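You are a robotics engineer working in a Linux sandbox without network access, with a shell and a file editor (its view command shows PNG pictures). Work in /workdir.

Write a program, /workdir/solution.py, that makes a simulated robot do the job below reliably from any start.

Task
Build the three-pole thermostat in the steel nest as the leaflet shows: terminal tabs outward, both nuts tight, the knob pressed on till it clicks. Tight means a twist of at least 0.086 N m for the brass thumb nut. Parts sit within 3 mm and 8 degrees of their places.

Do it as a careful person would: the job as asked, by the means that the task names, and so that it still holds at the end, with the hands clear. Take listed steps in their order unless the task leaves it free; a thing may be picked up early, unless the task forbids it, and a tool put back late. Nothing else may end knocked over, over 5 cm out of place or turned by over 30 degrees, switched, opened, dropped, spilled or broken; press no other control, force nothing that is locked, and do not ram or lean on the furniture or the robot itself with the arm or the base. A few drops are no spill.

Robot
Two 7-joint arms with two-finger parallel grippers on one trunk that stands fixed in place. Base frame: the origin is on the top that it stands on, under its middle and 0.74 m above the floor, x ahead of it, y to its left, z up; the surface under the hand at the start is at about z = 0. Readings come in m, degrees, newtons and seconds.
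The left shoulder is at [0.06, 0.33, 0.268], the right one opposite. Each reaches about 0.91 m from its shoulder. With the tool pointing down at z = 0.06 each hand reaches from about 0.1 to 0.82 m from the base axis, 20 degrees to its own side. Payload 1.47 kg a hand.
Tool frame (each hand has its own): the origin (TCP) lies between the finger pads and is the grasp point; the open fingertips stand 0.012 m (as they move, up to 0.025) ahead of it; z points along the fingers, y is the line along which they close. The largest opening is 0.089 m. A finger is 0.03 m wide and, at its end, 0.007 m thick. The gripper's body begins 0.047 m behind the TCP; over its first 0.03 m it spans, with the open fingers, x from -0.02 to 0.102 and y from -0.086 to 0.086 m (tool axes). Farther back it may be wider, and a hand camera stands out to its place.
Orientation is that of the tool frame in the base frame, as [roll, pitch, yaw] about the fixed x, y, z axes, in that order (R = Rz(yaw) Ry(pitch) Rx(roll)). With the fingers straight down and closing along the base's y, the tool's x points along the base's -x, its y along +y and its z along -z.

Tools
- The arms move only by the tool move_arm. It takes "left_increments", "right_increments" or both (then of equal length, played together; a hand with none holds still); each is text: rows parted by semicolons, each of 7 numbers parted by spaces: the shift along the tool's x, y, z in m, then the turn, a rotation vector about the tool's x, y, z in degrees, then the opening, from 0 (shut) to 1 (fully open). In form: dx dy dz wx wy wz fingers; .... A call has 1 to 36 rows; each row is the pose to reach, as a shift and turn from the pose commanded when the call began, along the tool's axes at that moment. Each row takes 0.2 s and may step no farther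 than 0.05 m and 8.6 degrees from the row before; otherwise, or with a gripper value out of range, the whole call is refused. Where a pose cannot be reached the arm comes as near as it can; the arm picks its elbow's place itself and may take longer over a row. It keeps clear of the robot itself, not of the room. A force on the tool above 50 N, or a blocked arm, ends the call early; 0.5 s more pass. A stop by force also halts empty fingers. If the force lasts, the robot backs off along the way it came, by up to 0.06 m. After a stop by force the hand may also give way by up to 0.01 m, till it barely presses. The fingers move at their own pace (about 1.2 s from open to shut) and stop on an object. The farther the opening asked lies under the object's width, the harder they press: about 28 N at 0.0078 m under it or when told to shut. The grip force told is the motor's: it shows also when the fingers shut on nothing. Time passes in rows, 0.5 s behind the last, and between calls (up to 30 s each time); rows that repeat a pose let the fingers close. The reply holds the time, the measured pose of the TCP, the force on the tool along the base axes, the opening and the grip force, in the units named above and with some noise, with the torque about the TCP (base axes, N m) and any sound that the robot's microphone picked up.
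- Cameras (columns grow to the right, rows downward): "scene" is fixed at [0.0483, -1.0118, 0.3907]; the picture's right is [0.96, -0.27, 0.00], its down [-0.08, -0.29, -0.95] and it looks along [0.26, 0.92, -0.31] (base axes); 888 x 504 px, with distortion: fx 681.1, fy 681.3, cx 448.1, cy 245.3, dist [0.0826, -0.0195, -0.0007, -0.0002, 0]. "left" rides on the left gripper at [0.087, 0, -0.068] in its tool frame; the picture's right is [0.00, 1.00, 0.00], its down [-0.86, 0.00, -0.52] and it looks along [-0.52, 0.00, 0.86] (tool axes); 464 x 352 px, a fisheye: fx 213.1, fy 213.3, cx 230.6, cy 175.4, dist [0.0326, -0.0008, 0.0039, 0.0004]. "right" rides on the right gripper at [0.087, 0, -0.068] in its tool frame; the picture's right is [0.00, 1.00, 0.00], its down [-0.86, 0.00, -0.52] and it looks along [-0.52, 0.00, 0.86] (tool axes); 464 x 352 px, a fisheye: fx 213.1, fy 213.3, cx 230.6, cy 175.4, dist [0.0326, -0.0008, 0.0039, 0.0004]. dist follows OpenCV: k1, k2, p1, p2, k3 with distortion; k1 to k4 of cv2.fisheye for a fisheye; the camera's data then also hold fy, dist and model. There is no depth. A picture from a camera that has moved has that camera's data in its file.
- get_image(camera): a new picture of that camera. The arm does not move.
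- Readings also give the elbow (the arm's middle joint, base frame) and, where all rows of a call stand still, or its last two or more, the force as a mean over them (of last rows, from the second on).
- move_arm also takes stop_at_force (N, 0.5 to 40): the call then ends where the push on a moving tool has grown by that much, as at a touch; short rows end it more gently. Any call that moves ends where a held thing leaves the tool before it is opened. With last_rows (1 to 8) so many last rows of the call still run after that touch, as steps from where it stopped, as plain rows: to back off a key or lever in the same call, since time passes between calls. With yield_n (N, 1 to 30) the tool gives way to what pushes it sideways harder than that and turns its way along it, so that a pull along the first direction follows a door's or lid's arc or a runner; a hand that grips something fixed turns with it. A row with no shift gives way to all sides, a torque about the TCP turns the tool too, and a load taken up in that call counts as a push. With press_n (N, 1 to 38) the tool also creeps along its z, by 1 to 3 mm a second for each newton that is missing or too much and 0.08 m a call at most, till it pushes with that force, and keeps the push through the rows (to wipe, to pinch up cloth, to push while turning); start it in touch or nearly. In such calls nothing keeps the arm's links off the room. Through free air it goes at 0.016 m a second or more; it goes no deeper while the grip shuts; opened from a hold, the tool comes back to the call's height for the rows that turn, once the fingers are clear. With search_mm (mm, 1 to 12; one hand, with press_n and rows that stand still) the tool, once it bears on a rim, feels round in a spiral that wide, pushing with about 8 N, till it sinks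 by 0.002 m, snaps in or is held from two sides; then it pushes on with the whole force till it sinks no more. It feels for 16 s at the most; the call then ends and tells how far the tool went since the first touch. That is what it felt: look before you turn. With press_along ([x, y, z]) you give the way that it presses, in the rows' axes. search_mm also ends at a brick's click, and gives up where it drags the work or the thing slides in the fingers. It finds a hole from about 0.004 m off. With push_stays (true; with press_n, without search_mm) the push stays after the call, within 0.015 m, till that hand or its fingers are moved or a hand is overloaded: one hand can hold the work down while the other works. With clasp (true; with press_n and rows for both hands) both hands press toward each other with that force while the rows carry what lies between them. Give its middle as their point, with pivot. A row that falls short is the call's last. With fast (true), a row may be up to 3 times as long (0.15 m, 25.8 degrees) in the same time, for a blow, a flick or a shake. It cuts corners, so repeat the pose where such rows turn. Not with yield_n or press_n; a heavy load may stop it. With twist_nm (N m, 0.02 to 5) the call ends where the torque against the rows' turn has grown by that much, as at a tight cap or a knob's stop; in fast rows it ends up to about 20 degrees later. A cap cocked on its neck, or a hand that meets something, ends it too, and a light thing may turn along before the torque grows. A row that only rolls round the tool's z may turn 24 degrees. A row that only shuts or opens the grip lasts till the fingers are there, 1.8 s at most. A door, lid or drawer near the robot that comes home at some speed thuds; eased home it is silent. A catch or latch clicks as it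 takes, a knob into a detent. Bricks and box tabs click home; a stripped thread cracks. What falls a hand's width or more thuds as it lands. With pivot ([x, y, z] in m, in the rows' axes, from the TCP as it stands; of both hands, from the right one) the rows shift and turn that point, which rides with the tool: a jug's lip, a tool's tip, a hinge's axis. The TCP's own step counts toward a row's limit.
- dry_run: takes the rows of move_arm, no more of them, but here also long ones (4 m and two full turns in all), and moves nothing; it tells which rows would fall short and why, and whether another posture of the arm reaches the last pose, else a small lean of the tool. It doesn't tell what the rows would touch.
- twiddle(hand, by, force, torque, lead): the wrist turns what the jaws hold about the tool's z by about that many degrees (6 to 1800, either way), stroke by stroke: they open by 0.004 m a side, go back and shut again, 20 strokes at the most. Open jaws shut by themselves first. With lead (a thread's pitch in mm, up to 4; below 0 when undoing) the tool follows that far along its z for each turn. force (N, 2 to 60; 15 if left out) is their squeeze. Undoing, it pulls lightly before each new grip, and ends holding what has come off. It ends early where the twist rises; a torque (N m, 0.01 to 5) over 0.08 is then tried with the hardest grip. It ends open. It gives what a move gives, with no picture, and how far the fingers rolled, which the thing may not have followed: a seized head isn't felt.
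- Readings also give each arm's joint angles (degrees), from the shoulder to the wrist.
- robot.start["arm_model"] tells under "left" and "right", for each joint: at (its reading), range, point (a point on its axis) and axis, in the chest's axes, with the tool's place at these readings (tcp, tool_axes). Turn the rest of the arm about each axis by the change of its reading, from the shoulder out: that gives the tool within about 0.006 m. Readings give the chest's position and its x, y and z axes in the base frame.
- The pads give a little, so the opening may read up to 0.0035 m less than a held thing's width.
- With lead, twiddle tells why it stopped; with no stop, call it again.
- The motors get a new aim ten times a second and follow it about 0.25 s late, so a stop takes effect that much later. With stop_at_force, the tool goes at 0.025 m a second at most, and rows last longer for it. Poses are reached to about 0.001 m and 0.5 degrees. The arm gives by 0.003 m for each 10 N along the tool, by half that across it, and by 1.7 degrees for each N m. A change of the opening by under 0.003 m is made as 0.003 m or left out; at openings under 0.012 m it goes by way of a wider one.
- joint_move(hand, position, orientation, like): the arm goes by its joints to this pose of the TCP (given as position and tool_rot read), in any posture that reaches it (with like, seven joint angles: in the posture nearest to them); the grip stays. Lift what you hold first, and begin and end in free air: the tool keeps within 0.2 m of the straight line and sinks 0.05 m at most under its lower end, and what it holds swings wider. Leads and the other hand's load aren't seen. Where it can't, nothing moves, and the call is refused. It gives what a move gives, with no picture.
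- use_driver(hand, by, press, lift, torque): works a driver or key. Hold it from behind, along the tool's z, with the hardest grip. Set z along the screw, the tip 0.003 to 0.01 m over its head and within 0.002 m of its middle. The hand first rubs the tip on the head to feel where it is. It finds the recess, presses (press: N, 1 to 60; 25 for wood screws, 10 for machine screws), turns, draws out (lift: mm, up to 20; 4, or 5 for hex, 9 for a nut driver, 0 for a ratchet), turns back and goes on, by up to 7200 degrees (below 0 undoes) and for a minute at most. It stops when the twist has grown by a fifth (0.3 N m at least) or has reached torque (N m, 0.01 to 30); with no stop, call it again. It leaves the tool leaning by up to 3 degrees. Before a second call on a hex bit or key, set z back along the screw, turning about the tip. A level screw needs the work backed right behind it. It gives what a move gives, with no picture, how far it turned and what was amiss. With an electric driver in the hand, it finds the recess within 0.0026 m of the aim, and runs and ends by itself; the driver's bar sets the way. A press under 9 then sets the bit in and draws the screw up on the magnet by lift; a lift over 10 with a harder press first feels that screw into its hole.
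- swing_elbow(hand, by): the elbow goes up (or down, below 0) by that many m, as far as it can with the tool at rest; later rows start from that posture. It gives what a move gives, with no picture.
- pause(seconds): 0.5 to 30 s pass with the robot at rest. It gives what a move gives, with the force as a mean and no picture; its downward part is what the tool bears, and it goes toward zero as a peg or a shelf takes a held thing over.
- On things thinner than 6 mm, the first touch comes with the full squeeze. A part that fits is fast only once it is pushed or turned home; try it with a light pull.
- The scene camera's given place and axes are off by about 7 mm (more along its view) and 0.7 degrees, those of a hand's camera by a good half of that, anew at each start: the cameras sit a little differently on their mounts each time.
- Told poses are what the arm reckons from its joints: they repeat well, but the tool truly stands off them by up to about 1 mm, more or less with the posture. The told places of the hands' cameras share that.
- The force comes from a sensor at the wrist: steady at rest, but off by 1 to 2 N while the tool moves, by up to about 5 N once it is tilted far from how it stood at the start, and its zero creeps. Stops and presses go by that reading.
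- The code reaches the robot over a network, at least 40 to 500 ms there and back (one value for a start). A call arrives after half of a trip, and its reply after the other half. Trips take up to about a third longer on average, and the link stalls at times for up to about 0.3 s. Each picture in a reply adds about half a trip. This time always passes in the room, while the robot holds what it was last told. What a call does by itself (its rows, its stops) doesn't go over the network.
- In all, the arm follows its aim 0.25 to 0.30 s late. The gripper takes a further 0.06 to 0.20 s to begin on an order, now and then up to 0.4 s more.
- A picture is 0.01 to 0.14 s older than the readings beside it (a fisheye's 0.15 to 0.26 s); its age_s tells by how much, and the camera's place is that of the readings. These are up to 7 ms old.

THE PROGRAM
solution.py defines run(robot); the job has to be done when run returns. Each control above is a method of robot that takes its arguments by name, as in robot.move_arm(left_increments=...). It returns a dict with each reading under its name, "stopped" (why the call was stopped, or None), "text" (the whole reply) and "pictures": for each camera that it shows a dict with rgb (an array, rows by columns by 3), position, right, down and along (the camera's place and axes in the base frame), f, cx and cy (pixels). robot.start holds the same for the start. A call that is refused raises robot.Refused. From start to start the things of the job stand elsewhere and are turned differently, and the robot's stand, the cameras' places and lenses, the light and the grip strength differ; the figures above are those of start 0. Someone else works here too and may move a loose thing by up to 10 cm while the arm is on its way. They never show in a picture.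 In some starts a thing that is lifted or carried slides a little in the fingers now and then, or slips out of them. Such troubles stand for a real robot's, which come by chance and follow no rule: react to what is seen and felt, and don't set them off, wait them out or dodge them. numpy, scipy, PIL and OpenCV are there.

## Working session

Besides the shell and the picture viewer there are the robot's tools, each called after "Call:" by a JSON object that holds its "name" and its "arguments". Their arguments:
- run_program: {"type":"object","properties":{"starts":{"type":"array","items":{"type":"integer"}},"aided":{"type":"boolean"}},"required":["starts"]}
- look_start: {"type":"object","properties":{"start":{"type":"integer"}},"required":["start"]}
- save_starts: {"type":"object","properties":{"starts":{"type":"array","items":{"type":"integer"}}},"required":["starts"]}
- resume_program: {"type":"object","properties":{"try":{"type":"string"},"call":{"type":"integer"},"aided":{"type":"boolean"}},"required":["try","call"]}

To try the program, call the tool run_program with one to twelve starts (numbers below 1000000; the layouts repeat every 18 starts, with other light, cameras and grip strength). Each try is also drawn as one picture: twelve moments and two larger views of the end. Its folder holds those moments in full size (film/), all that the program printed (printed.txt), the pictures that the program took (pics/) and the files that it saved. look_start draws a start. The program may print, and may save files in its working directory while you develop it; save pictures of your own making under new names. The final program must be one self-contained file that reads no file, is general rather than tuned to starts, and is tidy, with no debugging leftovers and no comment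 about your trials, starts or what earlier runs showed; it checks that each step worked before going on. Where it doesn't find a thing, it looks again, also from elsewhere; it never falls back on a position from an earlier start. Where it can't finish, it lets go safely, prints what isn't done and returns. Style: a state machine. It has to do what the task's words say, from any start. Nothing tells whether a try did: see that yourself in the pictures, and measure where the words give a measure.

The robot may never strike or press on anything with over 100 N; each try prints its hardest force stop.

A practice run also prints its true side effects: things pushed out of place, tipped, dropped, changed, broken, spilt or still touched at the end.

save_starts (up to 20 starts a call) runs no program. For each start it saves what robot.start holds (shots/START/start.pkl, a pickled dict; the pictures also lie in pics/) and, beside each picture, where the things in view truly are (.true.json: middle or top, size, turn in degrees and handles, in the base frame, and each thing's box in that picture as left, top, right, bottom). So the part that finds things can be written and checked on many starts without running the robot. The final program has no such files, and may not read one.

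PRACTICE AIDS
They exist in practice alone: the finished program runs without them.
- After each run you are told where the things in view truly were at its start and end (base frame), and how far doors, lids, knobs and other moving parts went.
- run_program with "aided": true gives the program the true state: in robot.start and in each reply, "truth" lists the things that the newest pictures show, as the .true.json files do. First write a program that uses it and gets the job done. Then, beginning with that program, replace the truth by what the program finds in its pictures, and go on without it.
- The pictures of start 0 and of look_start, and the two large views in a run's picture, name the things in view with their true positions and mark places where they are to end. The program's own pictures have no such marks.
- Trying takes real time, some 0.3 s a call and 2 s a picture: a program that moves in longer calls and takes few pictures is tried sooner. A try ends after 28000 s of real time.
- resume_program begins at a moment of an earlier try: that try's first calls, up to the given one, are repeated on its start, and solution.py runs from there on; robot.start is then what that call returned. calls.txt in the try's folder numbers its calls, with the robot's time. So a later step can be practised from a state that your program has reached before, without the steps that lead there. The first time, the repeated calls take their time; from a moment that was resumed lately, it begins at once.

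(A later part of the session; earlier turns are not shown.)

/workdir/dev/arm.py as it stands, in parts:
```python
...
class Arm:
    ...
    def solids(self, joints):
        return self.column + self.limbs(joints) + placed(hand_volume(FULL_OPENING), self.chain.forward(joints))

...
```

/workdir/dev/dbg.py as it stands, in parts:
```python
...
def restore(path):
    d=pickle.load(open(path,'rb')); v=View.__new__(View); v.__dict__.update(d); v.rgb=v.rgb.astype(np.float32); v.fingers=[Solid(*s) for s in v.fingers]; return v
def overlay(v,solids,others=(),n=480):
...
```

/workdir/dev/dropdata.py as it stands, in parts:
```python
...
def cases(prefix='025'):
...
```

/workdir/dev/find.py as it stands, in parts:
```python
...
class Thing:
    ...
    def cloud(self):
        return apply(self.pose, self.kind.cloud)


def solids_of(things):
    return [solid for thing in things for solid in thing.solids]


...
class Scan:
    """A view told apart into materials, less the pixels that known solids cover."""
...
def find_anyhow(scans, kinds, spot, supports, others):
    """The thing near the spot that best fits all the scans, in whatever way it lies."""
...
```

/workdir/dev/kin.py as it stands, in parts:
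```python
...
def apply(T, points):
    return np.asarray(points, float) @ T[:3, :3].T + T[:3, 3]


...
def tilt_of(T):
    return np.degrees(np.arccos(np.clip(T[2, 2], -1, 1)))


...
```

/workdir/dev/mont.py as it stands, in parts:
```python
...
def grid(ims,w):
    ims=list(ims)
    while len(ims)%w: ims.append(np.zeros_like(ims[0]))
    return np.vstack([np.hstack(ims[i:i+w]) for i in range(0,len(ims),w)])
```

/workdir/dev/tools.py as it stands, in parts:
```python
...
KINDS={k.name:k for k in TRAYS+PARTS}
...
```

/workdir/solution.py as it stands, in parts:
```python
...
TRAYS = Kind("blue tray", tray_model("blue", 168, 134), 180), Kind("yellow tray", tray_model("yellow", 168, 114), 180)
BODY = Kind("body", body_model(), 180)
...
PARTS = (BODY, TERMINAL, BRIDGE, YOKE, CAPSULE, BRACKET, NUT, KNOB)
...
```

```bash
cd /workdir/dev; cat job.py
```

```text
from bench import *
from collections import Counter

MOST_TRIES = {"orient": 5, "search": 24, "approach": 20, "align": 14, "insert": 7, "check": 8, "tighten": 4, "click": 4,
              "inspect": 16, "recover": 12}
HOVER = 12.0
PECKING_RADII = (1.1, 1.8, 0.8, 2.4)
NUT_TORQUE, THREAD_PITCH, LEAST_RUN = 0.14, 0.8, 1400
KNOB_PUSHES = (12, 21, 29, 36, 42, 47)


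class Job:
    """The state machine: each state is a method that returns the next one."""

    def __init__(self, robot):
        self.link = Link(robot)
        self.arms = [Arm(self.link, name) for name in ("left", "right")]
        self.bench, self.todo, self.tries = Bench(self.arms), list(STEPS), Counter()
        self.overviews = [(arm, arm.view_of(arm.first_picture)) for arm in self.arms]
        self.uncalibrated, self.arm, self.plan = list(self.arms), self.arms[0], None
        self.hint, self.offset, self.seat, self.source = None, frame(), frame(), frame()
        self.mishaps, self.given_up = 0, False

    def run(self, state):
        while state:
            self.tries[state.__name__] += 1
            if self.tries[state.__name__] > MOST_TRIES.get(state.__name__, np.inf):
                state = self.report if self.given_up else self.give_up
            log("==", state.__name__, self.todo[0].name if self.todo else "")  #dev
            DEV["state"] = state.__name__  #dev
            try:
                state = state()
            except Trouble as trouble:
                print(f"{state.__name__}: {trouble}")
                log("TROUBLE", trouble)  #dev
                state = self.recover

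    @property
    def step(self):
        return self.todo[0]

    def park(self, arm):
        if not arm.parked:
            self.bench.space(arm, travelling=True).travel(arm.chain.forward(arm.rest), FULL_OPENING)
            arm.parked = True

    def bring(self, arm, goal, opening):
        """Clear the other arm away and take this one to the goal."""
        self.park(self.bench.other(arm))
        self.arm = arm
        self.bench.shunned.append((arm, goal))
        self.bench.space(arm, travelling=True).travel(goal, opening)
        self.bench.shunned.pop()

    def orient(self):
        """Find the nest and the leaflet, whose side tells which way round the thermostat is built."""
        views = [view for _, view in self.overviews]
        nest = find_nest(views)
        layout = nest and find_leaflet(views, nest)
        if layout:
            self.bench.lay_out(*layout)
            return self.calibrate
        for arm in self.arms:
            turn = (35, -70, 105, -140, 0)[self.tries["orient"] - 1]
            arm.go(raised(arm.aim, max(0, 460 - arm.aim[2, 3])) @ frame(yaw=turn))
            self.overviews.append((arm, arm.look()))
        return self.orient

    def calibrate(self):
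        """Measure a camera's mount from the fingers' outline against the bright nest."""
        bench, nest = self.bench, self.bench.nest
        arm = min(self.uncalibrated, key=lambda arm: np.linalg.norm(arm.pose[:3, 3] - nest.place))
        self.bring(arm, bench.over_nest(arm, 250), FULL_OPENING)
        view, mount = arm.look(), arm.mount
        if len(self.uncalibrated) == 2:
            nest.pose = fit([view], NEST.solids, nest.pose, (8, 8, 0.01, 0.01, 0.01, 3)).pose
            bench.take_in(arm, view)
        self.bring(arm, bench.over_nest(arm, 50), FULL_OPENING)
        close_view = arm.calibrate(nest.solids)
        views = [view for owner, view in self.overviews if owner is arm] + [view, close_view]
        for view in views:
            view.pose = view.tool @ arm.mount
        found = fit(views[-2:], NEST.solids, nest.pose, (5, 5, 0.01, 0.01, 0.01, 2))
        log("nest", to_twist(inv(nest.pose) @ found.pose), found.quality)  #dev
        if found.quality < 0.5:
            arm.mount = mount
            raise Trouble("the nest is not where it was seen")
        nest.pose = found.pose
        if len(self.uncalibrated) == 2:
            bench.loose = []
        for view in views[:-1]:
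            bench.take_in(arm, view)
        self.uncalibrated.remove(arm)
        return self.calibrate if self.uncalibrated else self.choose

    def choose(self):
        """Plan how to fetch the next part."""
        if self.given_up or not self.todo:
            return self.withdraw
        bench = self.bench
        log(show(bench.loose))  #dev
        if bench.suspects(self.step.kind):
            return self.inspect
        known = [thing for thing in bench.loose if not bench.doubts(thing)]
        crowding = [thing for thing in known if bench.from_nest(thing.place) < 85
                    and (thing.fallen or thing.kind in (BRACKET, NUT, KNOB))]
        due = [thing for thing in known if thing.kind is self.step.kind]
        self.plan = bench.plan(self.step, crowding) or bench.plan(self.step, due)
        return self.approach if self.plan else self.search

    def search(self):
        """Look at the nearest stretch of the bench that has not been seen well."""
        bench = self.bench
        homes = [tray.place for tray in bench.trays if tray.kind.solids[0].material == self.step.kind.home]
        if homes and self.hint is None:
            self.hint = homes[0]
            bench.forget(self.hint, 90)
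        spot, height = bench.next_spot(bench.nest.place if self.hint is None else self.hint)
        viewpoint = bench.viewpoint(spot, height, 7.0 * self.tries["search"])
        log("search", spot, height, viewpoint is not None)  #dev
        if viewpoint:
            self.bring(*viewpoint, FULL_OPENING)
            bench.take_in(self.arm, self.arm.look())
        return self.choose

    def inspect(self):
        """Look at a doubtful thing from three sides, to learn what it is and how it lies."""
        bench, views = self.bench, []
        suspect = min(bench.suspects(self.step.kind), key=lambda thing: np.linalg.norm(thing.place - bench.upsets[-1]))
        while len(views) < 3 and (viewpoint := bench.close_up(suspect.place, [view.eye for view in views])):
            self.bring(*viewpoint, FULL_OPENING)
            views.append(self.arm.look())
            bench.take_in(self.arm, views[-1])
        bench.study(suspect, views)
        return self.choose

    def approach(self):
        """Hover over the part and look at it from near by."""
        plan, arm, bench = self.plan, self.plan.arm, self.bench
        tool = plan.thing.pose @ plan.hold
        rise = max(plan.thing.cloud[:, 2].max() + 25, 52) - lowest(placed(hand_volume(plan.opening), tool))
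        log("plan", arm.name, show([plan.thing]), plan.grip[1:], plan.opening, "cost", plan.cost, plan.turn, to_twist(plan.goal))  #dev
        self.bring(arm, drawn_back(tool, rise), plan.opening)
        if plan.thing.fallen:
            self.source = plan.goal
            return self.grasp if bench.still_lies(plan.thing, arm.look()) else self.choose
        thing = bench.take_in(arm, arm.look(), plan.thing)
        log("shown", show([thing] if thing else []), thing and getattr(thing, "info", None))  #dev
        if not thing:
            self.hint = plan.thing.place
            bench.forget(self.hint, 130)
            return self.choose
        self.plan = None if bench.doubts(thing) else bench.plan(self.step, [thing])
        if not self.plan:
            return self.choose
        self.source = thing.pose
        distance, angle = apart(thing.pose @ self.plan.hold, tool)
        return self.grasp if self.plan.arm is arm and distance < 12 and angle < 20 else self.approach

    def grasp(self):
        plan, arm = self.plan, self.arm
        tool = plan.thing.pose @ plan.hold
        arm.opening = plan.opening
        arm.go(drawn_back(tool, max(0, (arm.aim - tool)[2, 3])))
        arm.go(drawn_back(tool, max(4, plan.thing.cloud[:, 2].max() + 4 - lowest(placed(hand_volume(plan.opening), tool)))))
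        blocked = arm.feel(tool, 9, step=3) and apart(arm.pose, tool)[0] > 2.5
        if not blocked:
            arm.grip(0)
        log("width", arm.width, "tool off", to_twist(inv(tool) @ arm.pose))  #dev
        if blocked or abs(arm.width - plan.grip.width + 0.5) > 2.5:
            self.bench.shunned.append((arm, tool))
            self.bench.upset(plan.thing.place)
            self.bench.take_away(plan.thing)
            self.bench.suspect(plan.thing.kind, plan.thing.pose)
            raise Trouble(f"the fingers did not get hold of the {plan.thing.kind.name}")
        aside = (inv(arm.pose) @ plan.thing.pose - inv(plan.hold))[:3, 3] * (1, 0, 1)
        arm.load = Thing(plan.thing.kind, frame(aside) @ inv(plan.hold))
        self.bench.take_away(plan.thing)
        self.mishaps = 0
        return self.carry

    def locate_load(self, view):
        arm = self.arm
        held = find_load(view, arm.load, arm.width, solids_of(self.bench.assembly + self.bench.loose))
        log("held", to_twist(inv(view.tool) @ held.pose @ inv(arm.load.pose)), held.quality, held.count)  #dev
        if held.quality > 0.35:
            arm.load.pose = inv(view.tool) @ held.pose

    def carry(self):
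        arm, plan = self.arm, self.plan
        self.bring(arm, raised(plan.goal @ inv(arm.load.pose), 50 if plan.turn is None else self.step.entry + HOVER), 0)
        self.make_sure_of_load()
        return self.set_down if plan.turn is None else self.align

    def make_sure_of_load(self):
        if self.arm.width < self.plan.grip.width - 4:
            raise Trouble(f"the {self.arm.load.kind.name} has left the fingers")

    def locate_seat(self, view, part_pose):
        base = self.bench.fitted(self.step.base)[0]
        self.offset = self.bench.register(view, base, placed(self.step.kind.solids, part_pose))
        self.seat = self.offset @ base.pose @ self.step.seat @ frame(yaw=self.plan.turn)

    def align(self):
        """See how the part sits in the fingers and where its seat is, and bring the one over the other."""
        arm, step = self.arm, self.step
        view = arm.look()
        self.make_sure_of_load()
        self.locate_load(view)
        self.locate_seat(view, view.tool @ arm.load.pose)
        error = to_twist(inv(self.seat) @ view.tool @ arm.load.pose)
        log("correction", error)  #dev
        if np.linalg.norm(error[:2]) < 2.5 and np.linalg.norm(error[3:]) < 2:
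            return self.insert
        arm.go(raised(self.seat @ inv(arm.load.pose), step.entry + HOVER))
        return self.align

    def height_of_load(self):
        return (inv(self.seat) @ self.arm.pose @ self.arm.load.pose)[2, 3]

    def touch(self, aside):
        """Lift the part a little and lower it, shifted aside, till it bears; returns its height over the seat."""
        arm, height = self.arm, self.height_of_load()
        tool, lift = self.seat @ inv(arm.load.pose) @ frame(aside), np.clip(self.step.entry + HOVER - height, 0, 5)
        arm.move([raised(arm.aim, lift), raised(tool, height + lift)])
        lifted = self.height_of_load() - height  #dev
        arm.feel(raised(tool, -10), 6)
        first = self.height_of_load()  #dev
        height = (inv(self.seat) @ arm.press(8) @ arm.load.pose)[2, 3]
        log("touch", aside[:2], "lift %.1f: %.1f %.1f %.1f" % (lifted, first, height, self.height_of_load()), "off", (inv(self.seat) @ arm.pose @ arm.load.pose)[:2, 3], "F", arm.force)  #dev
        self.make_sure_of_load()
        return height

    def insert(self):
        """Lower the part into its seat; while it lands on the rim, try again a little to each side."""
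        arm, step, attempt = self.arm, self.step, self.tries["insert"] - 1
        self.link.sounds.clear()
        if step.kind in (TERMINAL, BRIDGE, NUT):
            slide = self.touch(3 * (-1) ** attempt * Y) - step.entry
            arm.load.pose = frame(slide * Z) @ arm.load.pose
        ring = rot(Z, np.array([0, 120, 240, 60, 180, 300]) + 30 * attempt) @ X * PECKING_RADII[attempt % 4]
        for aside in (np.zeros(3), *ring):
            if self.touch(aside) < step.short + min(3.0, (step.entry - step.short) / 2):
                return self.tighten if step.kind is NUT else self.release
        arm.go(raised(arm.aim, step.entry + HOVER - self.height_of_load()))
        if attempt == 2:
            self.put_back()
            return self.carry
        return self.align

    def turn_nut(self, way, **options):
        """Twiddle one way till something stops it; returns what that was and how far the fingers rolled."""
        arm, stopped, rolled = self.arm, None, 0.0
        while not stopped and rolled < 3300:
            stopped = arm.use("twiddle", by=1800 * way, lead=THREAD_PITCH * way, **options)
            rolled += max(abs(self.link.latest.get("fingers rolled", 0)), 100)
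        arm.opening = arm.width
        log("rolled", rolled, "height", self.height_of_load())  #dev
        return stopped or "", rolled

    def tighten(self):
        """Run the nut down its thread till the wrist feels the torque; undo one that binds or does not take."""
        arm = self.arm
        stopped, rolled = self.turn_nut(1, torque=NUT_TORQUE)
        if "torque" in stopped and rolled > LEAST_RUN:
            return self.release
        self.make_sure_of_load()
        if "come off" not in self.turn_nut(-1)[0]:
            return self.tighten
        arm.grip(0)
        if arm.feel(raised(arm.aim, self.step.entry + HOVER - self.height_of_load()), 4):
            return self.tighten
        return self.align

    def release(self):
        arm, step = self.arm, self.step
        arm.grip(self.plan.grip.width + step.release)
        arm.load = None
        arm.go(raised(arm.aim, step.kind.height - self.plan.grip.tip + 12))
        return self.click if step.kind is KNOB else self.check

    def click(self):
        """Press on the knob with shut fingers, harder and harder, till it snaps home."""
        arm = self.arm
        top = self.seat @ self.plan.hold
        top[:3, 3] = apply(self.seat, (0, 0, KNOB.height + fingertip(0)))
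        arm.opening = 0
        arm.go(raised(top, 12))
        arm.grip(0)
        zero = arm.force
        arm.feel(raised(top, -6), 4)
        for push in KNOB_PUSHES:
            force = arm.force - zero
            shift = frame((force[0] / 3.5, force[1] / 3.5, (force[2] - push - 3 * self.tries["click"] + 3) / 2.6))
            if self.link.heard("snap") or arm.follow(line(arm.aim, shift @ arm.aim, 1.5) + [shift @ arm.aim] * 2):
                break
            log("push", push, arm.force - zero, (arm.pose - top)[:3, 3])  #dev
        arm.go(raised(arm.aim, 45))
        arm.opening = 60
        arm.go(raised(top, 18))
        return self.check if self.link.heard("snap") else self.click

    def check(self):
        """See that the part sits in its seat; in doubt look again from elsewhere, then take it up anew."""
        arm, step, bench = self.arm, self.step, self.bench
        view = arm.look()
        self.locate_seat(view, self.seat)
        others = placed(solids_of(bench.assembly), self.offset)
        found = max((fit([view], step.kind.solids, raised(self.seat, height), (0.4, 0.4, 2, 1, 1, 2), others,
                         reaches=(5, 3, 2, 2)) for height in (0, 3, 6)), key=lambda found: found.quality)
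        log("seated", to_twist(inv(self.seat) @ found.pose), found.quality, found.count)  #dev
        if found.quality > 0.45 and abs((inv(self.seat) @ found.pose)[2, 3]) < min(3.2, 0.55 * step.entry):
            return self.go_on
        log("NOT SEATED")  #dev
        if self.tries["check"] % 2 or step.kind in (NUT, KNOB):
            arm.go(raised(arm.aim, 15))
            arm.go(arm.aim @ frame(yaw=-35 * np.sign(arm.joints[6])))
            return self.check
        if found.quality < 0.45:
            bench.upset(self.seat[:3, 3])
            raise Trouble(f"the {step.kind.name} is not in its seat")
        self.plan = self.plan._replace(thing=Thing(step.kind, found.pose), opening=self.plan.grip.width + step.release)
        return self.grasp

    def go_on(self):
        """Count the part to the assembly and turn to the next step."""
        step, bench = self.todo.pop(0), self.bench
        bench.assembly.append(Thing(step.kind, bench.seat(step)))
        bench.shunned.clear()
        self.tries.clear()
        self.hint = None
        return self.choose

    def put_back(self):
        """Change the plan so that the held part goes back to where it was taken."""
        self.bench.shunned.append((self.arm, self.plan.goal @ self.plan.hold))
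        self.plan = self.plan._replace(goal=self.source, turn=None)

    def set_down(self):
        """Put the part on a free place, to be taken anew."""
        arm, plan = self.arm, self.plan
        tool = plan.goal @ inv(arm.load.pose)
        arm.feel(raised(tool, HOVER + 3), 6, step=5)
        arm.feel(raised(tool, -5), 5)
        if (arm.pose - tool)[2, 3] > 9 and self.mishaps < 4:
            raise Trouble(f"the place for the {arm.load.kind.name} is not free")
        arm.grip(plan.opening)
        if plan.thing.fallen:
            self.bench.suspect(arm.load.kind, plan.goal)
        else:
            self.bench.loose.append(Thing(arm.load.kind, plan.goal))
        arm.load = None
        return self.choose

    def recover(self):
        """With a part in the fingers try again, then put it back, then put it down; else look at what has happened."""
        arm = self.arm
        if arm.load and arm.width > self.plan.grip.width - 4:
            self.mishaps += 1
            arm.grip(0)
            if self.mishaps == 2:
                self.put_back()
            if self.mishaps < 4:
                return self.carry
            held = arm.aim @ arm.load.pose
            self.plan = self.plan._replace(goal=arm.load.kind.resting(held[:3, 3] * (1, 1, 0), held[:3, :3]))
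            return self.set_down
        if arm.load:
            self.hint, arm.load = arm.pose[:3, 3] * (1, 1, 0), None
            self.bench.upset(self.hint)
            self.bench.shunned.clear()
        arm.grip(arm.width + 5)
        arm.go(raised(arm.aim, max(10, 150 - arm.aim[2, 3])))
        arm.grip(FULL_OPENING)
        if self.given_up:
            return self.withdraw
        if self.uncalibrated:
            return self.calibrate if self.bench.assembly else self.orient
        self.bench.take_in(arm, arm.look())
        return self.choose

    def give_up(self):
        self.given_up, self.mishaps = True, 1
        self.tries = Counter(recover=6)
        return self.recover

    def withdraw(self):
        if self.bench.assembly:
            self.park(self.arm)
        return self.report

    def report(self):
        print("Not done: " + ", ".join(step.name for step in self.todo) if self.todo else "The thermostat is built.")


def run(robot):
    DEV["file"] = open("log.txt", "w")  #dev
    job = Job(robot)
    DEV["job"] = job  #dev
    job.run(job.orient)
```

```bash
cd /workdir/dev; cat fake.py dropdata.py tstray.py xdrop.py tools.py tpinch.py; cat /tmp/stat.py lg.sh; cat /tmp/sub.py
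```

```text
import sys; sys.path.insert(0,'/workdir/dev')
from tools import *
import job as J, bench as B
from job import *
class Fake:
    class Refused(Exception): pass
    def __init__(s,n):
        s.start=pickle.load(open(f'/workdir/shots/{n}/start.pkl','rb')); s.r=dict(s.start); s.r['text']=''; s.r['stopped']=None
        s.ch={h:Chain(s.start['arm_model'][h],np.array(s.start['chest position'])*1000) for h in('left','right')}; s.t=0
    def T(s,h): return frame(np.array(s.r[h+'_position'])*1000,rotation=Rotation.from_euler('xyz',s.r[h+'_tool_rot'],degrees=True).as_matrix())
    def set(s,h,T,q=None):
        s.r=dict(s.r); s.r[h+'_position']=T[:3,3]/1000; s.r[h+'_tool_rot']=Rotation.from_matrix(T[:3,:3]).as_euler('xyz',degrees=True)
        if q is not None: s.r[h+'_joint angles']=q
    def move_arm(s,**k):
        h='left' if 'left_increments' in k else 'right'; rows=np.array([r.split() for r in k[h+'_increments'].split(';')],float); T0=s.T(h); last=np.zeros(6)
        q=np.array(s.r[h+'_joint angles']); P=frame()
        for r in rows:
            D=from_twist(r[:6]*(1000,1000,1000,1,1,1)); d,a=apart(P,D); P=D
            if d>50 or a>8.6: raise s.Refused('step %.1f %.1f'%(d,a))
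            if d+a>1e-3:
                Q=s.ch[h].postures(T0@D,np.arange(-170,171.,2))
                if len(Q): q=Q[np.argmin(np.linalg.norm(Q-q,axis=1)+0.3*posture_cost(Q))]
                else: print('   unreachable row',h,(T0@D)[:3,3].round())
        s.set(h,T0@D,q); s.t+=0.2*len(rows)+0.7; s.r['time']=s.t
        s.r[h+'_gripper_width']=max(rows[-1,6]*0.0889,s.width/1000 if rows[-1,6]==0 else 0); return s.r
    def joint_move(s,hand,position,orientation,like):
        s.set(hand,s.ch[hand].forward(np.array(like)),np.array(like)); s.swings+=1; return s.r
class Test(Job):
    def orient(s):
        s.bench.lay_out(*FURN[s.n]); s.bench.loose=[Thing(KINDS[k],P) for k,P in layout(s.n)]; s.bench.seen_from[:]=100
        s.bench.take_in=lambda arm,view,e=None: e
        for a in s.arms: a.look=lambda: None
        return s.calibrate
    def calibrate(s):
        for a in sorted(s.arms,key=lambda arm: np.linalg.norm(arm.pose[:3, 3] - s.bench.nest.place)):
            s.bring(a,s.bench.over_nest(a,250),88.9); s.bring(a,s.bench.over_nest(a,50),88.9)
        s.uncalibrated=[]; return s.choose
    def search(s): s.notes.append('NOPLAN '+s.step.name); s.todo[0]=s.step; s.seat=s.bench.fitted(s.step.base)[0].pose@s.step.seat; s.bench.loose=[t for t in s.bench.loose if t is not next((t for t in s.bench.loose if t.kind is s.step.kind),None)]; return s.check
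    def grasp(s):
        s.link.robot.width=s.plan.grip.width; p=s.plan
        s.notes.append('%s%s%d%s'%(s.step.name[:2],p.arm.name[0].upper(),p.cost,'' if p.turn is not None else '*shift(%d,%d)'%tuple(p.goal[:2,3])))
        return super().grasp()
    def locate_load(s,*a,**k): pass
    def align(s): s.seat=s.plan.goal; s.arm.go(s.seat@s.plan.hold); s.arm.grip(s.plan.grip.width+s.step.release); s.arm.load=None; s.arm.go(raised(s.arm.aim,20)); return s.check
    def check(s):
        s.bench.assembly.append(Thing(s.step.kind,s.seat)); s.todo.pop(0); s.tries.clear(); return s.choose
FURN=pickle.load(open('/workdir/dev/furn.pkl','rb'))
if __name__=='__main__':
    verbose='-v' in sys.argv; DEV['save']=False
    for n in [int(a) for a in sys.argv[1:] if a!='-v']:
        t=time.time(); r=Fake(n); r.swings=0; r.width=0; j=Test(r); j.n=n; j.notes=[]; DEV['job']=j; DEV['file']=sys.stdout if verbose else None
        j.run(j.orient); print(n,'t%.0f cpu%.0f sw%d'%(r.t,time.time()-t,r.swings),*j.notes,flush=True)
from tools import *
import re
def cases(prefix='025'):
    out=[]
    for f in sorted(glob.glob(f'/workdir/runs/{prefix}_start*/log.txt')):
        d=f[:-8]; last=None; cur=None
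        for l in open(f):
            m=re.search(r'picture (\d+_\w+)',l)
            if m:
                last=f'{d}/{m.group(1)}.pkl'
                if '_near_' in last and cur: cur['near'].append(last)
            if 'DROPPED' in l:
                t=eval(l.split('DROPPED')[1]); cur=dict(truth=t,fell=last,near=[],name=t['name'].split()[-1],p=np.array(t['centre'])*1000,tag=d.split('start')[1]+':'+last.split('/')[-1][:3]); out.append(cur)
    return out
def crop(v,p,radius,n=150):
    px=v.project(p[None])[0][0]; r=radius*v.focal[0]/np.linalg.norm(p-v.eye); zoom=n/2/r; lo=px-r
    im=cv2.warpAffine(v.rgb,np.array([[1/zoom,0,lo[0]],[0,1/zoom,lo[1]]]),(n,n),flags=cv2.INTER_CUBIC|cv2.WARP_INVERSE_MAP)
    return np.ascontiguousarray((255*(im.clip(0,255)/255)**0.75).astype(np.uint8)[::-1,::-1,::-1])
if __name__=='__main__':
    import sys
    ims=[]
    for c in cases():
        if c['name'] in sys.argv[1].split(','):
            row=[crop(restore(f),c['p'],float(sys.argv[2])) for f in c['near'] or [c['fell']]]
            while c['near'] and len(row)<3: row.append(np.zeros_like(row[0]))
            cv2.putText(row[0],c['tag']+' %d'%(c['p'][2]),(2,12),0,0.45,(255,255,255),1); ims+=row
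    cv2.imwrite('/tmp/o.png',grid(ims,12))
    print(cases()[0]['truth'])
from dropdata import *
from multiprocessing import Pool
import sys
def lying(scans, kind, spot, trays, others):
    views=[s.view for s in scans]
    poses=[kind.resting(spot*(1,1,0),rot(Z,yaw)@rest) for rest in kind.rests for yaw in range(0,360 if abs(rest[2,2])<0.99 else kind.period or 1,15)]
    out=[]
    def refine(seeds):
        for seed in seeds:
            f=fit(views,kind.solids,seed,(2,2,2,8,8,8),others,frame(apply(seed,kind.middle)),(5,4,3,3,2,2))
            area=sum(s.overlaps(kind,[f.pose],apply(f.pose,kind.middle),kind.reach/30,0,trays).item() for s in scans)
            out.append([area,f.quality,f.count,f.pose,tilt_of(seed),0])
        top=max(o[0] for o in out); most=max(o[2] for o in out)
        for o in out: o[5]=o[0]/top+0.5*o[1]+0.5*o[2]/most-0.06*(tilt_of(o[3])>120)
        out.sort(key=lambda o:-o[5])
    refine(matched(scans,kind,poses,18,trays,(0,4,8,14))[:6])
    refine([out[0][3]@frame(kind.middle,rotation=rot(X,flip)@rot(Z,turn))@frame(-kind.middle) for flip in (0,180) for turn in range(0,kind.period or 1,90)])
    return out
def work(c):
    kind=KINDS[c['name']]; views=[restore(f) for f in c['near'] or [c['fell']]]; v=views[-1]
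    trays=[t for t in v.loose if t.kind in TRAYS]
    near=[t for t in v.loose if t.kind not in TRAYS and t.score>0.85 and np.linalg.norm(t.place-c['p'])>16]
    known=solids_of(v.assembly+near)
    scans=[Scan(w,known) for w in views]
    rng=np.random.default_rng(1); t0=time.time()
    out=lying(scans,kind,c['p']+rng.uniform(-6,6,3),trays,known+solids_of(trays))
    top=max(o[0] for o in out)
    b=out[0]; mid=(kind.cloud.max(0)+kind.cloud.min(0))/2
    rival=next((o for o in out if o[3][:3,2]@b[3][:3,2]<0.9 and not (kind is NUT and abs(o[3][:3,2]@b[3][:3,2])>0.9)),None)
    txt='%s %s true %d got %.0f (seed %.0f) off %s area %.0f/%.0f q %.2f n %d | rival %s  %.0fs'%(c['tag'],c['name'][:4],c['truth']['tilt'],tilt_of(b[3]),b[4],(apply(b[3],mid)-c['p']).round(1),b[0],top,b[1],b[2],rival and '%.0f %.0f %.2f %d margin %.2f'%(tilt_of(rival[3]),rival[0],rival[1],rival[2],b[5]-rival[5]),time.time()-t0)
    ims=[overlay(w,placed(kind.solids,b[3]),known+solids_of(trays),150) for w in views]
    while len(ims)<3: ims.append(np.zeros_like(ims[0]))
    cv2.putText(ims[0],c['tag'],(2,12),0,0.45,(255,255,255),1)
    return txt,ims
if __name__=='__main__':
    cv2.setNumThreads(1)
    cs=[c for c in cases() if c['name'] in sys.argv[1].split(',')]
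    with Pool(2) as p: R=p.map(work,cs)
    for t,_ in R: print(t)
    cv2.imwrite('/tmp/o.png',grid([i for _,ims in R for i in ims],12))
from job import *
def run(robot):
    DEV["file"] = open("log.txt", "w")
    job = Job(robot); DEV["job"] = job; bench = job.bench
    rng = np.random.default_rng(int(robot.start["right_joint angles"][0] * 10) % 1000)
    def until(state, stops):
        for _ in range(30):
            if state.__name__ in stops: return state
            DEV["state"] = state.__name__
            job.tries[state.__name__] += 1
            try: state = state()
            except Trouble as t:
                log("TROUBLE", t); state = job.recover
        return None
    until(job.orient, ("choose",))
    dropped = []
    plan0 = bench.plan
    bench.plan = lambda step, things: plan0(step, [t for t in things if t.kind is step.kind and all(np.linalg.norm((t.place - p)[:2]) > 22 for p in dropped)])
    for i in (1, 2, 7, 3, 8, 13, 4, 9, 14, 15, 12, 11):
        job.todo = [STEPS[i]]; job.tries.clear(); job.hint = None
        if not until(job.choose, ("carry",)): continue
        arm, name = job.arm, job.arm.load.kind.name
        try:
            arm.go(raised(arm.aim, rng.uniform(100, 136) - arm.aim[2, 3]))
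            way = (bench.nest.place - arm.aim[:3, 3]) * (1, 1, 0); far = np.linalg.norm(way); way = rot(Z, rng.uniform(-40, 40)) @ way / far
            arm.go(frame(way * rng.uniform(0, np.clip(far - 130, 1, 130))) @ arm.aim)
            at = (arm.aim @ arm.load.pose)[:3, 3]
            arm.opening = arm.width + rng.choice([4, 12])
            arm.move(line(arm.aim, frame(way * 60) @ arm.aim @ frame(yaw=rng.uniform(-15, 15)), 16))
        except Trouble as t: log("TROUBLE", t)
        arm.load = None
        arm.go(raised(arm.aim, max(10, 150 - arm.aim[2, 3]))); arm.grip(FULL_OPENING)
        DEV["state"] = "fell_" + name
        reply = robot.get_image(camera=arm.name); keep(arm.view_of(reply["pictures"][arm.name]), arm, reply["truth"])
        same = [t for t in reply["truth"] if t["name"].split()[-1] == name]
        known = [t.place for t in bench.loose if t.kind.name == name] + dropped
        new = [t for t in same if all(np.linalg.norm(np.array(t["centre"][:2]) * 1000 - p[:2]) > 9 for p in known)]
        if not new:
            print(name, "not seen"); continue
        t = min(new, key=lambda t: np.linalg.norm(np.array(t["centre"]) * 1000 - at))
        p = np.array(t["centre"]) * 1000; dropped.append(p)
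        print(DEV["count"], name, "from", at.round(), "to", (p - at)[:2].round(), {k: v for k, v in t.items() if k in ("foot_top_z", "yaw")})
        log("DROPPED", t)
        if name not in ("terminal", "bridge", "nut"): continue
        space, first = bench.space(arm), yaw_of(arm.aim @ frame(rotation=rot(X, 180.0)))
        options = [(yaw, lean, pointing_down(p * (1, 1, 0) + 5 * Z, yaw, lean) @ frame((0, 0, -60))) for yaw in range(0, 360, 15) for lean in (0, -20)]
        options = [(space.cost(T, FULL_OPENING, 0)[0], yaw, lean, T) for yaw, lean, T in options]
        used = []
        for k in range(3):
            good = [(c + abs(lean + 20 * (k > 0)) * 3 - 2 * min([abs(wrap(yaw - u)) for u in used] + [120]) + (0 if used else abs(wrap(yaw - first))), yaw, lean, T) for c, yaw, lean, T in options if np.isfinite(c)]
            if not good: break
            _, yaw, lean, T = min(good, key=lambda o: o[0]); used.append(yaw)
            try:
                job.bring(arm, T, FULL_OPENING)
                DEV["state"] = "near_" + name; log("NEAR", yaw, lean); arm.look()
            except Trouble as t: log("TROUBLE", t)
from kinds import *
import pickle, json, glob, time
np.set_printoptions(precision=2,suppress=True,linewidth=190)
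KINDS={k.name:k for k in TRAYS+PARTS}
OFF=dict(terminal=(0,5,0),capsule=(0,-2.5,0))
def poses(things):
    out=[]
    for t in things:
        k=t['name'].split()[-1]
        if k in KINDS: out.append((k,frame((t['centre'][0]*1000,t['centre'][1]*1000,t['foot_top_z'][0]*1000),t['yaw'])@frame(OFF.get(k,(0,0,0)))))
    return out
def layout(n):
    seen={}
    for c in ('scene','left','right'):
        for t in json.load(open(f'/workdir/shots/{n%18}/pics/000_{c}.true.json'))['things']: seen[(t['name'],tuple(t['centre']))]=t
    return poses(seen.values())
def campose(p):
    u,_,vt=np.linalg.svd(np.array([p["right"],p["down"],p["along"]],float).T)
    return frame(np.array(p["position"],float)*1000,rotation=u@vt)
def start_view(n,h):
    s=pickle.load(open(f'/workdir/shots/{n}/start.pkl','rb'))
    T=frame(np.array(s[h+'_position'])*1000,rotation=Rotation.from_euler('xyz',s[h+'_tool_rot'],degrees=True).as_matrix())
    return View(s['pictures'][h],T,inv(T)@campose(s['pictures'][h]),finger_model(88.9)+knuckle_model(88.9))
def restore(path):
    d=pickle.load(open(path,'rb')); v=View.__new__(View); v.__dict__.update(d)
    v.rgb=(cv2.imdecode(v.rgb,1) if v.rgb.ndim<3 else v.rgb).astype(np.float32)
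    v.hand=[Solid(*s) for s in d.get('hand',d.get('fingers'))]
    K=dict(KINDS,nest=NEST)
    for k in ('load','assembly','loose'):
        if k in d: setattr(v,k,[Thing(K[n],*r) for n,*r in d[k]])
    for k in ('furniture','other'):
        if k in d: setattr(v,k,[Solid(*s) for s in d[k]])
    return v
def overlay(v,solids,others=(),n=480):
    E=visible_edges(v,solids,others); s,wt=measure(v,E,2)
    px,_=v.project(surface(solids,5))
    lo=px.min(0)-10; hi=px.max(0)+10; zoom=n/max(hi-lo); lo=(lo+hi)/2-n/zoom/2; px,_=v.project(E.point)
    im=cv2.warpAffine(v.rgb,np.array([[1/zoom,0,lo[0]],[0,1/zoom,lo[1]]]),(n,n),flags=cv2.INTER_CUBIC|cv2.WARP_INVERSE_MAP)
    im=(255*(im.clip(0,255)/255)**0.7).astype(np.uint8)
    for i,a in enumerate((px-lo)*zoom if len(s) else []):
        cv2.circle(im,(int(a[0]*16),int(a[1]*16)),16,(0,255,255) if abs(s[i])<1 and wt[i]>0.1 else (255,0,0),-1,cv2.LINE_AA,4)
    return np.ascontiguousarray(im[::-1,::-1,::-1])
def grid(ims,w):
    ims=list(ims)
    while len(ims)%w: ims.append(np.zeros_like(ims[0]))
    return np.vstack([np.hstack(ims[i:i+w]) for i in range(0,len(ims),w)])
from steps import *
import time
for kind in (TERMINAL,BRIDGE,NUT,KNOB,BRACKET):
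    for rest in kind.rests[1:]:
        t0=time.time(); thing=Thing(kind,kind.resting(np.zeros(3),rest))
        P=sorted(pinches(thing,np.zeros((0,3)),0),key=lambda p:p[0])
        def lean(T): return np.degrees(np.arctan2(T[2,0],-T[2,2]))
        print(kind.name,'%.0f'%tilt_of(thing.pose),rest[2].round(1),len(P),'%.1fs'%(time.time()-t0),' '.join('[%.0f w%.0f %.0f>%.0f t%.0f]'%(c,w,lean(T),lean(frame(rotation=G)@inv(thing.pose)@T),tilt_of(G)) for c,T,w,G in P[:7]), 'righting',sum(p[0]<200 for p in P))
import re,glob,collections,sys,numpy as np
rows=collections.defaultdict(list); lifts=[]; F=[]
for f in sorted(glob.glob('/workdir/runs/%s_start*/log.txt'%sys.argv[1])):
    cur=None; notes=[]; cnt=collections.Counter()
    for l in open(f):
        m=re.search(r'== (\w+) (.*)',l)
        if m:
            state,step=m.group(1),m.group(2).strip(); cnt[state]+=1
            if state=='insert': cur=[]; rows[re.sub(r' \d','',step) if not step.startswith('terminal') else ('term_mid' if step[-1] in '56' else 'term')].append(cur)
        m=re.search(r'touch \[.*?\] lift (\S+): (\S+) (\S+) (\S+) off .* F \[(.*)\]',l)
        if m: cur.append(float(m.group(3))); lifts.append(float(m.group(1))); F.append([float(x) for x in m.group(5).split()])
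        if 'TROUBLE' in l: notes.append('%s %s@%s: %s'%(step,state,l.split()[0],l.split('TROUBLE')[1].strip()[:60]))
        if 'NOT SEATED' in l: notes.append(step+' NOT SEATED')
        m=re.search(r'rolled (\d+)',l)
        if m and '~' not in l and not 2050<int(m.group(1))<2450: notes.append('rolled '+m.group(1))
        m=re.search(r'true load off \[(.*?)\]',l)
        if m and state=='align' and abs(float(m.group(1).split()[2]))>1.6: notes.append('slide %s %s'%(step[:4],m.group(1).split()[2]))
    print(f.split('/')[3][4:],{k:cnt[k] for k in('search','approach','align','set_down','inspect') if cnt[k]},notes)
for k,v in rows.items():
    n=collections.Counter(len(r) for r in v); last=[r[-1] for r in v if r]
    print('%-12s'%k,dict(sorted(n.items())),'last',np.percentile(last,[0,50,100]).round(1),'first',np.percentile([r[0] for r in v if r],[0,50,100]).round(1), [r for r in v if len(r)>4][:4])
print('lift',np.percentile([x for x in lifts if x>1.2],[0,5,50,95,100]).round(1),'Fz',np.percentile(np.array(F)[:,2],[0,5,50,95,100]).round(1))
#!/bin/bash
# lg.sh RUN [from] [to] : short log
grep -v "route\|picture\|== \(choose\|carry\|align\|insert\|release\|grasp\|approach\|check\)\|stop_at_force': [97]}" /workdir/runs/$1*/log.txt | grep -v "^ *[0-9]* *[0-9.]* [a-z]*(" | sed -n "${2:-1},${3:-400}p" | cut -c1-${W:-170}
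def sub(path, pairs):
    s=open(path).read()
    for a,b in pairs:
        assert s.count(a)==1, (path, s.count(a), a[:70])
        s=s.replace(a,b)
    open(path,'w').write(s)
def between(path, start, end, new):
    s=open(path).read(); a=s.index(start); b=s.index(end,a) if end else len(s)
    open(path,'w').write(s[:a]+new+s[b:])
```

```bash
cd /workdir/dev; export OMP_NUM_THREADS=1 OPENBLAS_NUM_THREADS=1; (timeout 560 python fake.py 0 1 2 3 4 6 7 8 9 > /tmp/f1.txt 2>&1 & timeout 560 python fake.py 5 10 11 12 13 14 15 16 17 > /tmp/f2.txt 2>&1; wait); cat /tmp/f1.txt /tmp/f2.txt
```

```text
The thermostat is built.
0 t463 cpu37 sw17 swL79 teL27 teL55 teL29 teL45 teL29 teR35 brR18 brR26 brR31 yoR86 caR23 brR17 nuR16 nuR19 knR5
The thermostat is built.
1 t515 cpu65 sw24 swL13 teL59 teR29 teR46 teR47 teR81 teR33*shift(171,115) teR50 brR16 brR31 brR35 yoR15 caR28 brR22 nuL13 nuR43*shift(452,-124) nuR13 knR30
The thermostat is built.
2 t483 cpu41 sw23 swR39*shift(495,-177) swR73 teR28 teR46 teR28 teR40 teR46 teR37 brR16 brR26 brR37 yoL38 caL9 brR17 nuR8 nuR55 knR10
The thermostat is built.
3 t534 cpu85 sw17 swR56*shift(433,-189) swR8 teR47 teR30 teR42 teR27 teR44 teR25 brR17 brR29 brR29 yoR18 caR21 brR19 nuR9 nuR85*shift(274,51) nuR12 knL44*shift(233,-68) knL3
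The thermostat is built.
4 t519 cpu58 sw19 swL7 teL38 teL28 teL39 teL27 teL37 teL27 brL14 brL25 brL25 yoR7 caR19 brR81 nuR40*shift(501,-358) nuR7 nuR49*shift(501,-398) nuR9 knR0
The thermostat is built.
6 t469 cpu38 sw19 swR22 teR33 teR36 teR33 teR35 teR32 teR36 brR13 brR40 brR26 yoR8 caR15 brR66*shift(498,-308) brR12 nuR11 nuR69 knR14
The thermostat is built.
7 t475 cpu32 sw17 swL70 teL51 teL30 teL59 teL29 teL48 teL40 brL17 brL29 brL29 yoL10 caL27 brL26 nuR10 nuR45 knR6
The thermostat is built.
8 t488 cpu32 sw19 swL74 teL34 teL51 teL37 teR45 teR36 teR48 brR24 brR40 brR39 yoR19 caR13 brL40 nuR12 nuR72 knR7
The thermostat is built.
9 t504 cpu34 sw16 swL21 teL53 teL43 teR47 teR44 teR55 teR47 brR22 brL28 brL28 yoL9 caL27 brL17 nuR7 nuR79 knR1
The thermostat is built.
5 t553 cpu55 sw10 swL32*shift(135,-133) swL24 teL39 teL29 teL38 teL29 teL37 teL27 brL27 brL45 brL43 yoL16 caL26 brR41*shift(455,-137) brR14 nuR7 nuR25*shift(455,-97) nuR9 knR1
The thermostat is built.
10 t565 cpu44 sw23 swL76 teR44 teR36 teR49 teL102 teL52*shift(208,-77) teL40 teL63*shift(208,-77) teL25 brL17 brL29 brL28 yoL10 caL23 brR71 nuR10 nuR15 knL21
The thermostat is built.
11 t525 cpu55 sw24 swR32 teR29 teR40 teR30 teR40 teR28 teR73 brR18 brR32 brR35 yoR21 caR5 brR15 nuR13 nuR40*shift(449,-98) nuR8 knL5
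The thermostat is built.
12 t536 cpu73 sw19 swR8 teR32 teR39 teR30 teR40 teR41 teR94 brR26 brR39 brR43 yoR15 caR8 brR79 nuR43*shift(445,-92) nuR22 nuR98*shift(246,67) nuR12 knL23
The thermostat is built.
13 t483 cpu32 sw14 swL9 teL58 teL44 teL49 teR39 teR49 teR46 brR25 brR40 brL29 yoL21 caL20 brR16 nuR7 nuR42 knR3
The thermostat is built.
14 t535 cpu53 sw19 swL61*shift(515,275) swL8 teL65 teL38 teL54 teR28 teR49 teR34 brR16 brR31 brR41 yoR57 caL33*shift(116,-125) caL22 brL13 nuL20 nuL30 knR5
The thermostat is built.
15 t456 cpu27 sw11 swL26 teL52 teL42 teL42 teL33 teL45 teL39 brL16 brL26 brL27 yoR17 caR33 brR11 nuR8 nuR8 knR16
The thermostat is built.
16 t468 cpu30 sw16 swL25 teL44 teL35 teL41 teL33 teL47 teL42 brL19 brL32 brL29 yoL14 caR20 brR79 nuR7 nuR9 knR2
The thermostat is built.
17 t462 cpu36 sw15 swL34 teL28 teL49 teL41 teL54 teL27 teR35 brR14 brR31 brR35 yoR12 caR12 brL40 nuL19 nuL12 knL0
```

```bash
cd /workdir/dev; cat > tany.py <<'EOF'
from dropdata import *
from multiprocessing import Pool
import sys
def work(c):
    kind=KINDS[c['name']]; views=[restore(f) for f in c['near'] or [c['fell']]]; v=views[-1]
    trays=[t for t in v.loose if t.kind in TRAYS]
    near=[t for t in v.loose if t.kind not in TRAYS and t.score>0.85 and np.linalg.norm(t.place-c['p'])>16+0.5*kind.radius]
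    supports=trays+v.assembly; others=solids_of(near)
    rng=np.random.default_rng(1); t0=time.time()
    spot=c['p']+rng.uniform(-4,4,3); spot[2]=c['truth']['foot_top_z'][0]*1000+rng.uniform(-3,3)
    kinds=[k for k in PARTS if k.solids[0].material==kind.solids[0].material and k is not BODY]
    th=find_anyhow([Scan(w,others) for w in views],kinds,spot,supports,others+solids_of(supports))
    mid=(kind.cloud.max(0)+kind.cloud.min(0))/2
    txt='%s %s true %d got %s %.0f off %s q %.2f views %d %.0fs'%(c['tag'],c['name'][:4],c['truth']['tilt'],th.kind.name[:4],tilt_of(th.pose),(apply(th.pose,mid)-c['p']).round(1),th.score,len(views),time.time()-t0)
    ims=[overlay(w,th.solids,others+solids_of(supports),150) for w in views]
    while len(ims)<3: ims.append(np.zeros_like(ims[0]))
    cv2.putText(ims[0],c['tag'],(2,12),0,0.45,(255,255,255),1)
    return txt,ims,(c['tag'],th.kind.name,th.pose,th.score,c['near'][-1] if c['near'] else c['fell'])
if __name__=='__main__':
    cv2.setNumThreads(1)
    cs=[c for c in cases() if c['name'] in sys.argv[1].split(',')]
    with Pool(2) as p: R=p.map(work,cs)
    for t,*_ in R: print(t)
    pickle.dump([r[2] for r in R],open('/tmp/any_%s.pkl'%sys.argv[1][:4],'wb'))
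    cv2.imwrite('/tmp/o.png',grid([i for _,ims,_ in R for i in ims],12))
EOF
export OMP_NUM_THREADS=1 OPENBLAS_NUM_THREADS=1; time timeout 570 python tany.py terminal,bridge,nut
```

```text
0:010 term true 90 got term 90 off [-0.8 -0.3 -0.4] q 0.84 views 3 5s
0:015 term true 90 got term 88 off [-1.  -0.8 -0.5] q 0.80 views 3 5s
0:020 brid true 90 got brid 90 off [-0.9 -0.4 -1.1] q 0.83 views 3 3s
0:025 term true 35 got term 37 off [-0.6 -0.7 -0.9] q 0.79 views 3 5s
0:030 brid true 80 got brid 79 off [-1.3  0.5 -0.3] q 0.79 views 3 3s
0:035 nut true 0 got nut 2 off [-1.   0.5 -1.1] q 0.75 views 3 4s
0:040 term true 0 got term 4 off [-1.1 -0.3 -0.6] q 0.84 views 3 5s
0:045 brid true 85 got brid 85 off [-1.  -0.  -1.1] q 0.70 views 3 3s
0:050 nut true 0 got nut 3 off [-0.6 -0.  -0.7] q 0.71 views 3 4s
1:010 term true 90 got term 90 off [ 0.2  0.5 -0.4] q 0.92 views 3 5s
1:015 term true 0 got term 3 off [-0.4  0.7  0.1] q 0.88 views 3 5s
1:020 brid true 49 got brid 49 off [-0.   0.2 -0.5] q 0.79 views 3 3s
1:025 term true 0 got term 2 off [-1.1  0.8 -0.4] q 0.82 views 3 5s
1:030 brid true 0 got brid 1 off [ 0.2  0.1 -0.5] q 0.85 views 3 3s
1:035 nut true 90 got nut 92 off [0.8 0.5 0. ] q 0.91 views 3 4s
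1:040 term true 90 got term 92 off [-0.5  0.1 -0.4] q 0.88 views 3 5s
1:045 brid true 49 got brid 50 off [-0.5  0.7 -0.4] q 0.87 views 3 3s
2:010 term true 90 got term 91 off [ 0.6 -0.  -0.7] q 0.88 views 3 5s
2:015 term true 0 got term 4 off [ 0.7  0.2 -0.6] q 0.82 views 3 5s
2:020 brid true 49 got brid 49 off [ 1.6 -0.2 -0.9] q 0.69 views 3 3s
2:025 term true 90 got term 90 off [ 0.9  0.7 -0.9] q 0.82 views 3 5s
2:030 brid true 90 got brid 90 off [ 1.  -0.5 -1. ] q 0.79 views 3 3s
2:035 nut true 90 got nut 92 off [ 0.9 -0.3 -0.2] q 0.95 views 3 4s
2:040 term true 45 got term 45 off [ 0.9  0.5 -0.5] q 0.72 views 3 5s
2:060 nut true 90 got nut 92 off [ 0.6 -0.6  0. ] q 0.87 views 3 4s
4:010 term true 90 got term 89 off [-0.9 -0.4 -0.6] q 0.78 views 3 5s
4:015 term true 90 got term 88 off [-0.1 -0.3 -0.8] q 0.84 views 3 5s
4:020 brid true 49 got brid 49 off [-0.8 -0.8 -0.9] q 0.84 views 3 3s
4:025 term true 34 got term 32 off [ 0.2 -0.7 -1. ] q 0.85 views 3 5s
4:030 brid true 0 got brid 0 off [ 0.1 -0.6 -1.1] q 0.86 views 3 4s
4:035 nut true 90 got nut 91 off [-0.   0.3 -0.1] q 0.85 views 2 3s
4:040 term true 35 got term 36 off [-0.5 -0.3 -0.9] q 0.81 views 3 5s
4:061 nut true 90 got nut 90 off [-0.2 -0.4 -0.5] q 0.80 views 3 4s
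7:010 term true 22 got term 3 off [-22.6 -10.5   0.8] q 0.80 views 3 5s
7:015 term true 90 got term 36 off [-2.  15.3  2.2] q 0.70 views 3 5s
7:020 brid true 90 got brid 89 off [ 0.6  0.2 -0.4] q 0.84 views 3 4s
7:025 term true 90 got term 91 off [ 0.6  0.  -0.5] q 0.86 views 3 5s
7:030 brid true 90 got brid 1 off [-18.7  24.4   9. ] q 0.89 views 3 4s
7:035 nut true 0 got nut 1 off [-0.2 -0.1 -0.6] q 0.95 views 3 4s
7:040 term true 90 got term 89 off [-0.2  0.3 -0.3] q 0.81 views 3 5s
7:045 brid true 90 got brid 90 off [ 0.1 -0.4 -0.5] q 0.84 views 3 3s
7:050 nut true 90 got nut 88 off [-0.1 -0.7 -0.1] q 0.87 views 3 4s
8:010 term true 90 got term 87 off [ 0.3 -0.4 -0.7] q 0.86 views 3 5s
8:015 term true 35 got term 37 off [-0.3 -0.3 -0.3] q 0.80 views 3 5s
8:020 brid true 90 got brid 90 off [ 0.4 -0.1 -0.3] q 0.78 views 3 3s
8:025 term true 90 got term 90 off [ 0.  -0.4 -0.1] q 0.85 views 3 5s
8:030 brid true 0 got brid 0 off [-0.2 -0.5 -0.7] q 0.87 views 3 3s
8:035 nut true 0 got nut 2 off [-0.2 -0.2 -0.7] q 0.93 views 3 4s
8:040 term true 0 got term 2 off [ 0.1 -0.8 -0.3] q 0.78 views 3 5s
8:045 brid true 0 got brid 0 off [-0.1 -0.6 -1. ] q 0.66 views 3 3s
8:050 nut true 0 got nut 2 off [-0.5 -0.6 -0.9] q 0.89 views 3 4s
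real	1m58.892s
user	3m31.946s
sys	0m0.549s
```

```bash
cd /workdir/dev; export OMP_NUM_THREADS=1 OPENBLAS_NUM_THREADS=1; time timeout 570 python tany.py knob,bracket,capsule,yoke
```

```text
0:055 knob true 180 got knob 177 off [-0.9 -1.  -3.9] q 0.79 views 1 0s
0:057 brac true 0 got brac 1 off [-1.  -0.7 -4. ] q 0.99 views 1 1s
0:059 caps true 0 got caps 4 off [-0.   0.2 -1.7] q 0.87 views 1 1s
1:054 brac true 0 got brac 0 off [-1.   0.3 -1. ] q 0.99 views 1 1s
1:056 caps true 0 got caps 1 off [ 1.8 -0.5  1. ] q 0.89 views 1 1s
2:065 knob true 0 got knob 4 off [ 1.1 -1.  -4.1] q 0.87 views 1 0s
2:067 brac true 0 got brac 2 off [ 2.  -0.5 -0.4] q 1.00 views 1 1s
2:069 caps true 0 got caps 2 off [-1.  -0.7 -0.4] q 0.85 views 1 1s
4:066 knob true 107 got knob 103 off [  5.6  -5.2 -13.9] q 0.83 views 1 0s
4:068 brac true 0 got brac 3 off [-0.6 -1.2 -2. ] q 1.00 views 1 1s
4:070 caps true 0 got caps 2 off [-0.6 -2.2  2.3] q 0.94 views 1 1s
7:056 knob true 180 got knob 173 off [-0.6 -0.1 -2.9] q 0.90 views 1 0s
7:058 brac true 0 got brac 1 off [ 1.1 -0.  -1.2] q 1.00 views 1 1s
7:060 caps true 0 got caps 2 off [1.7 0.4 2.1] q 0.94 views 1 1s
8:055 knob true 180 got knob 178 off [ 1.4 -0.6 -4. ] q 1.00 views 1 0s
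8:057 brac true 9 got brac 9 off [-2.1 -1.2 -3.2] q 0.98 views 1 1s
8:059 caps true 8 got caps 10 off [ 0.5  0.5 -0.4] q 0.87 views 1 1s
real	0m9.245s
user	0m17.621s
sys	0m0.218s
```

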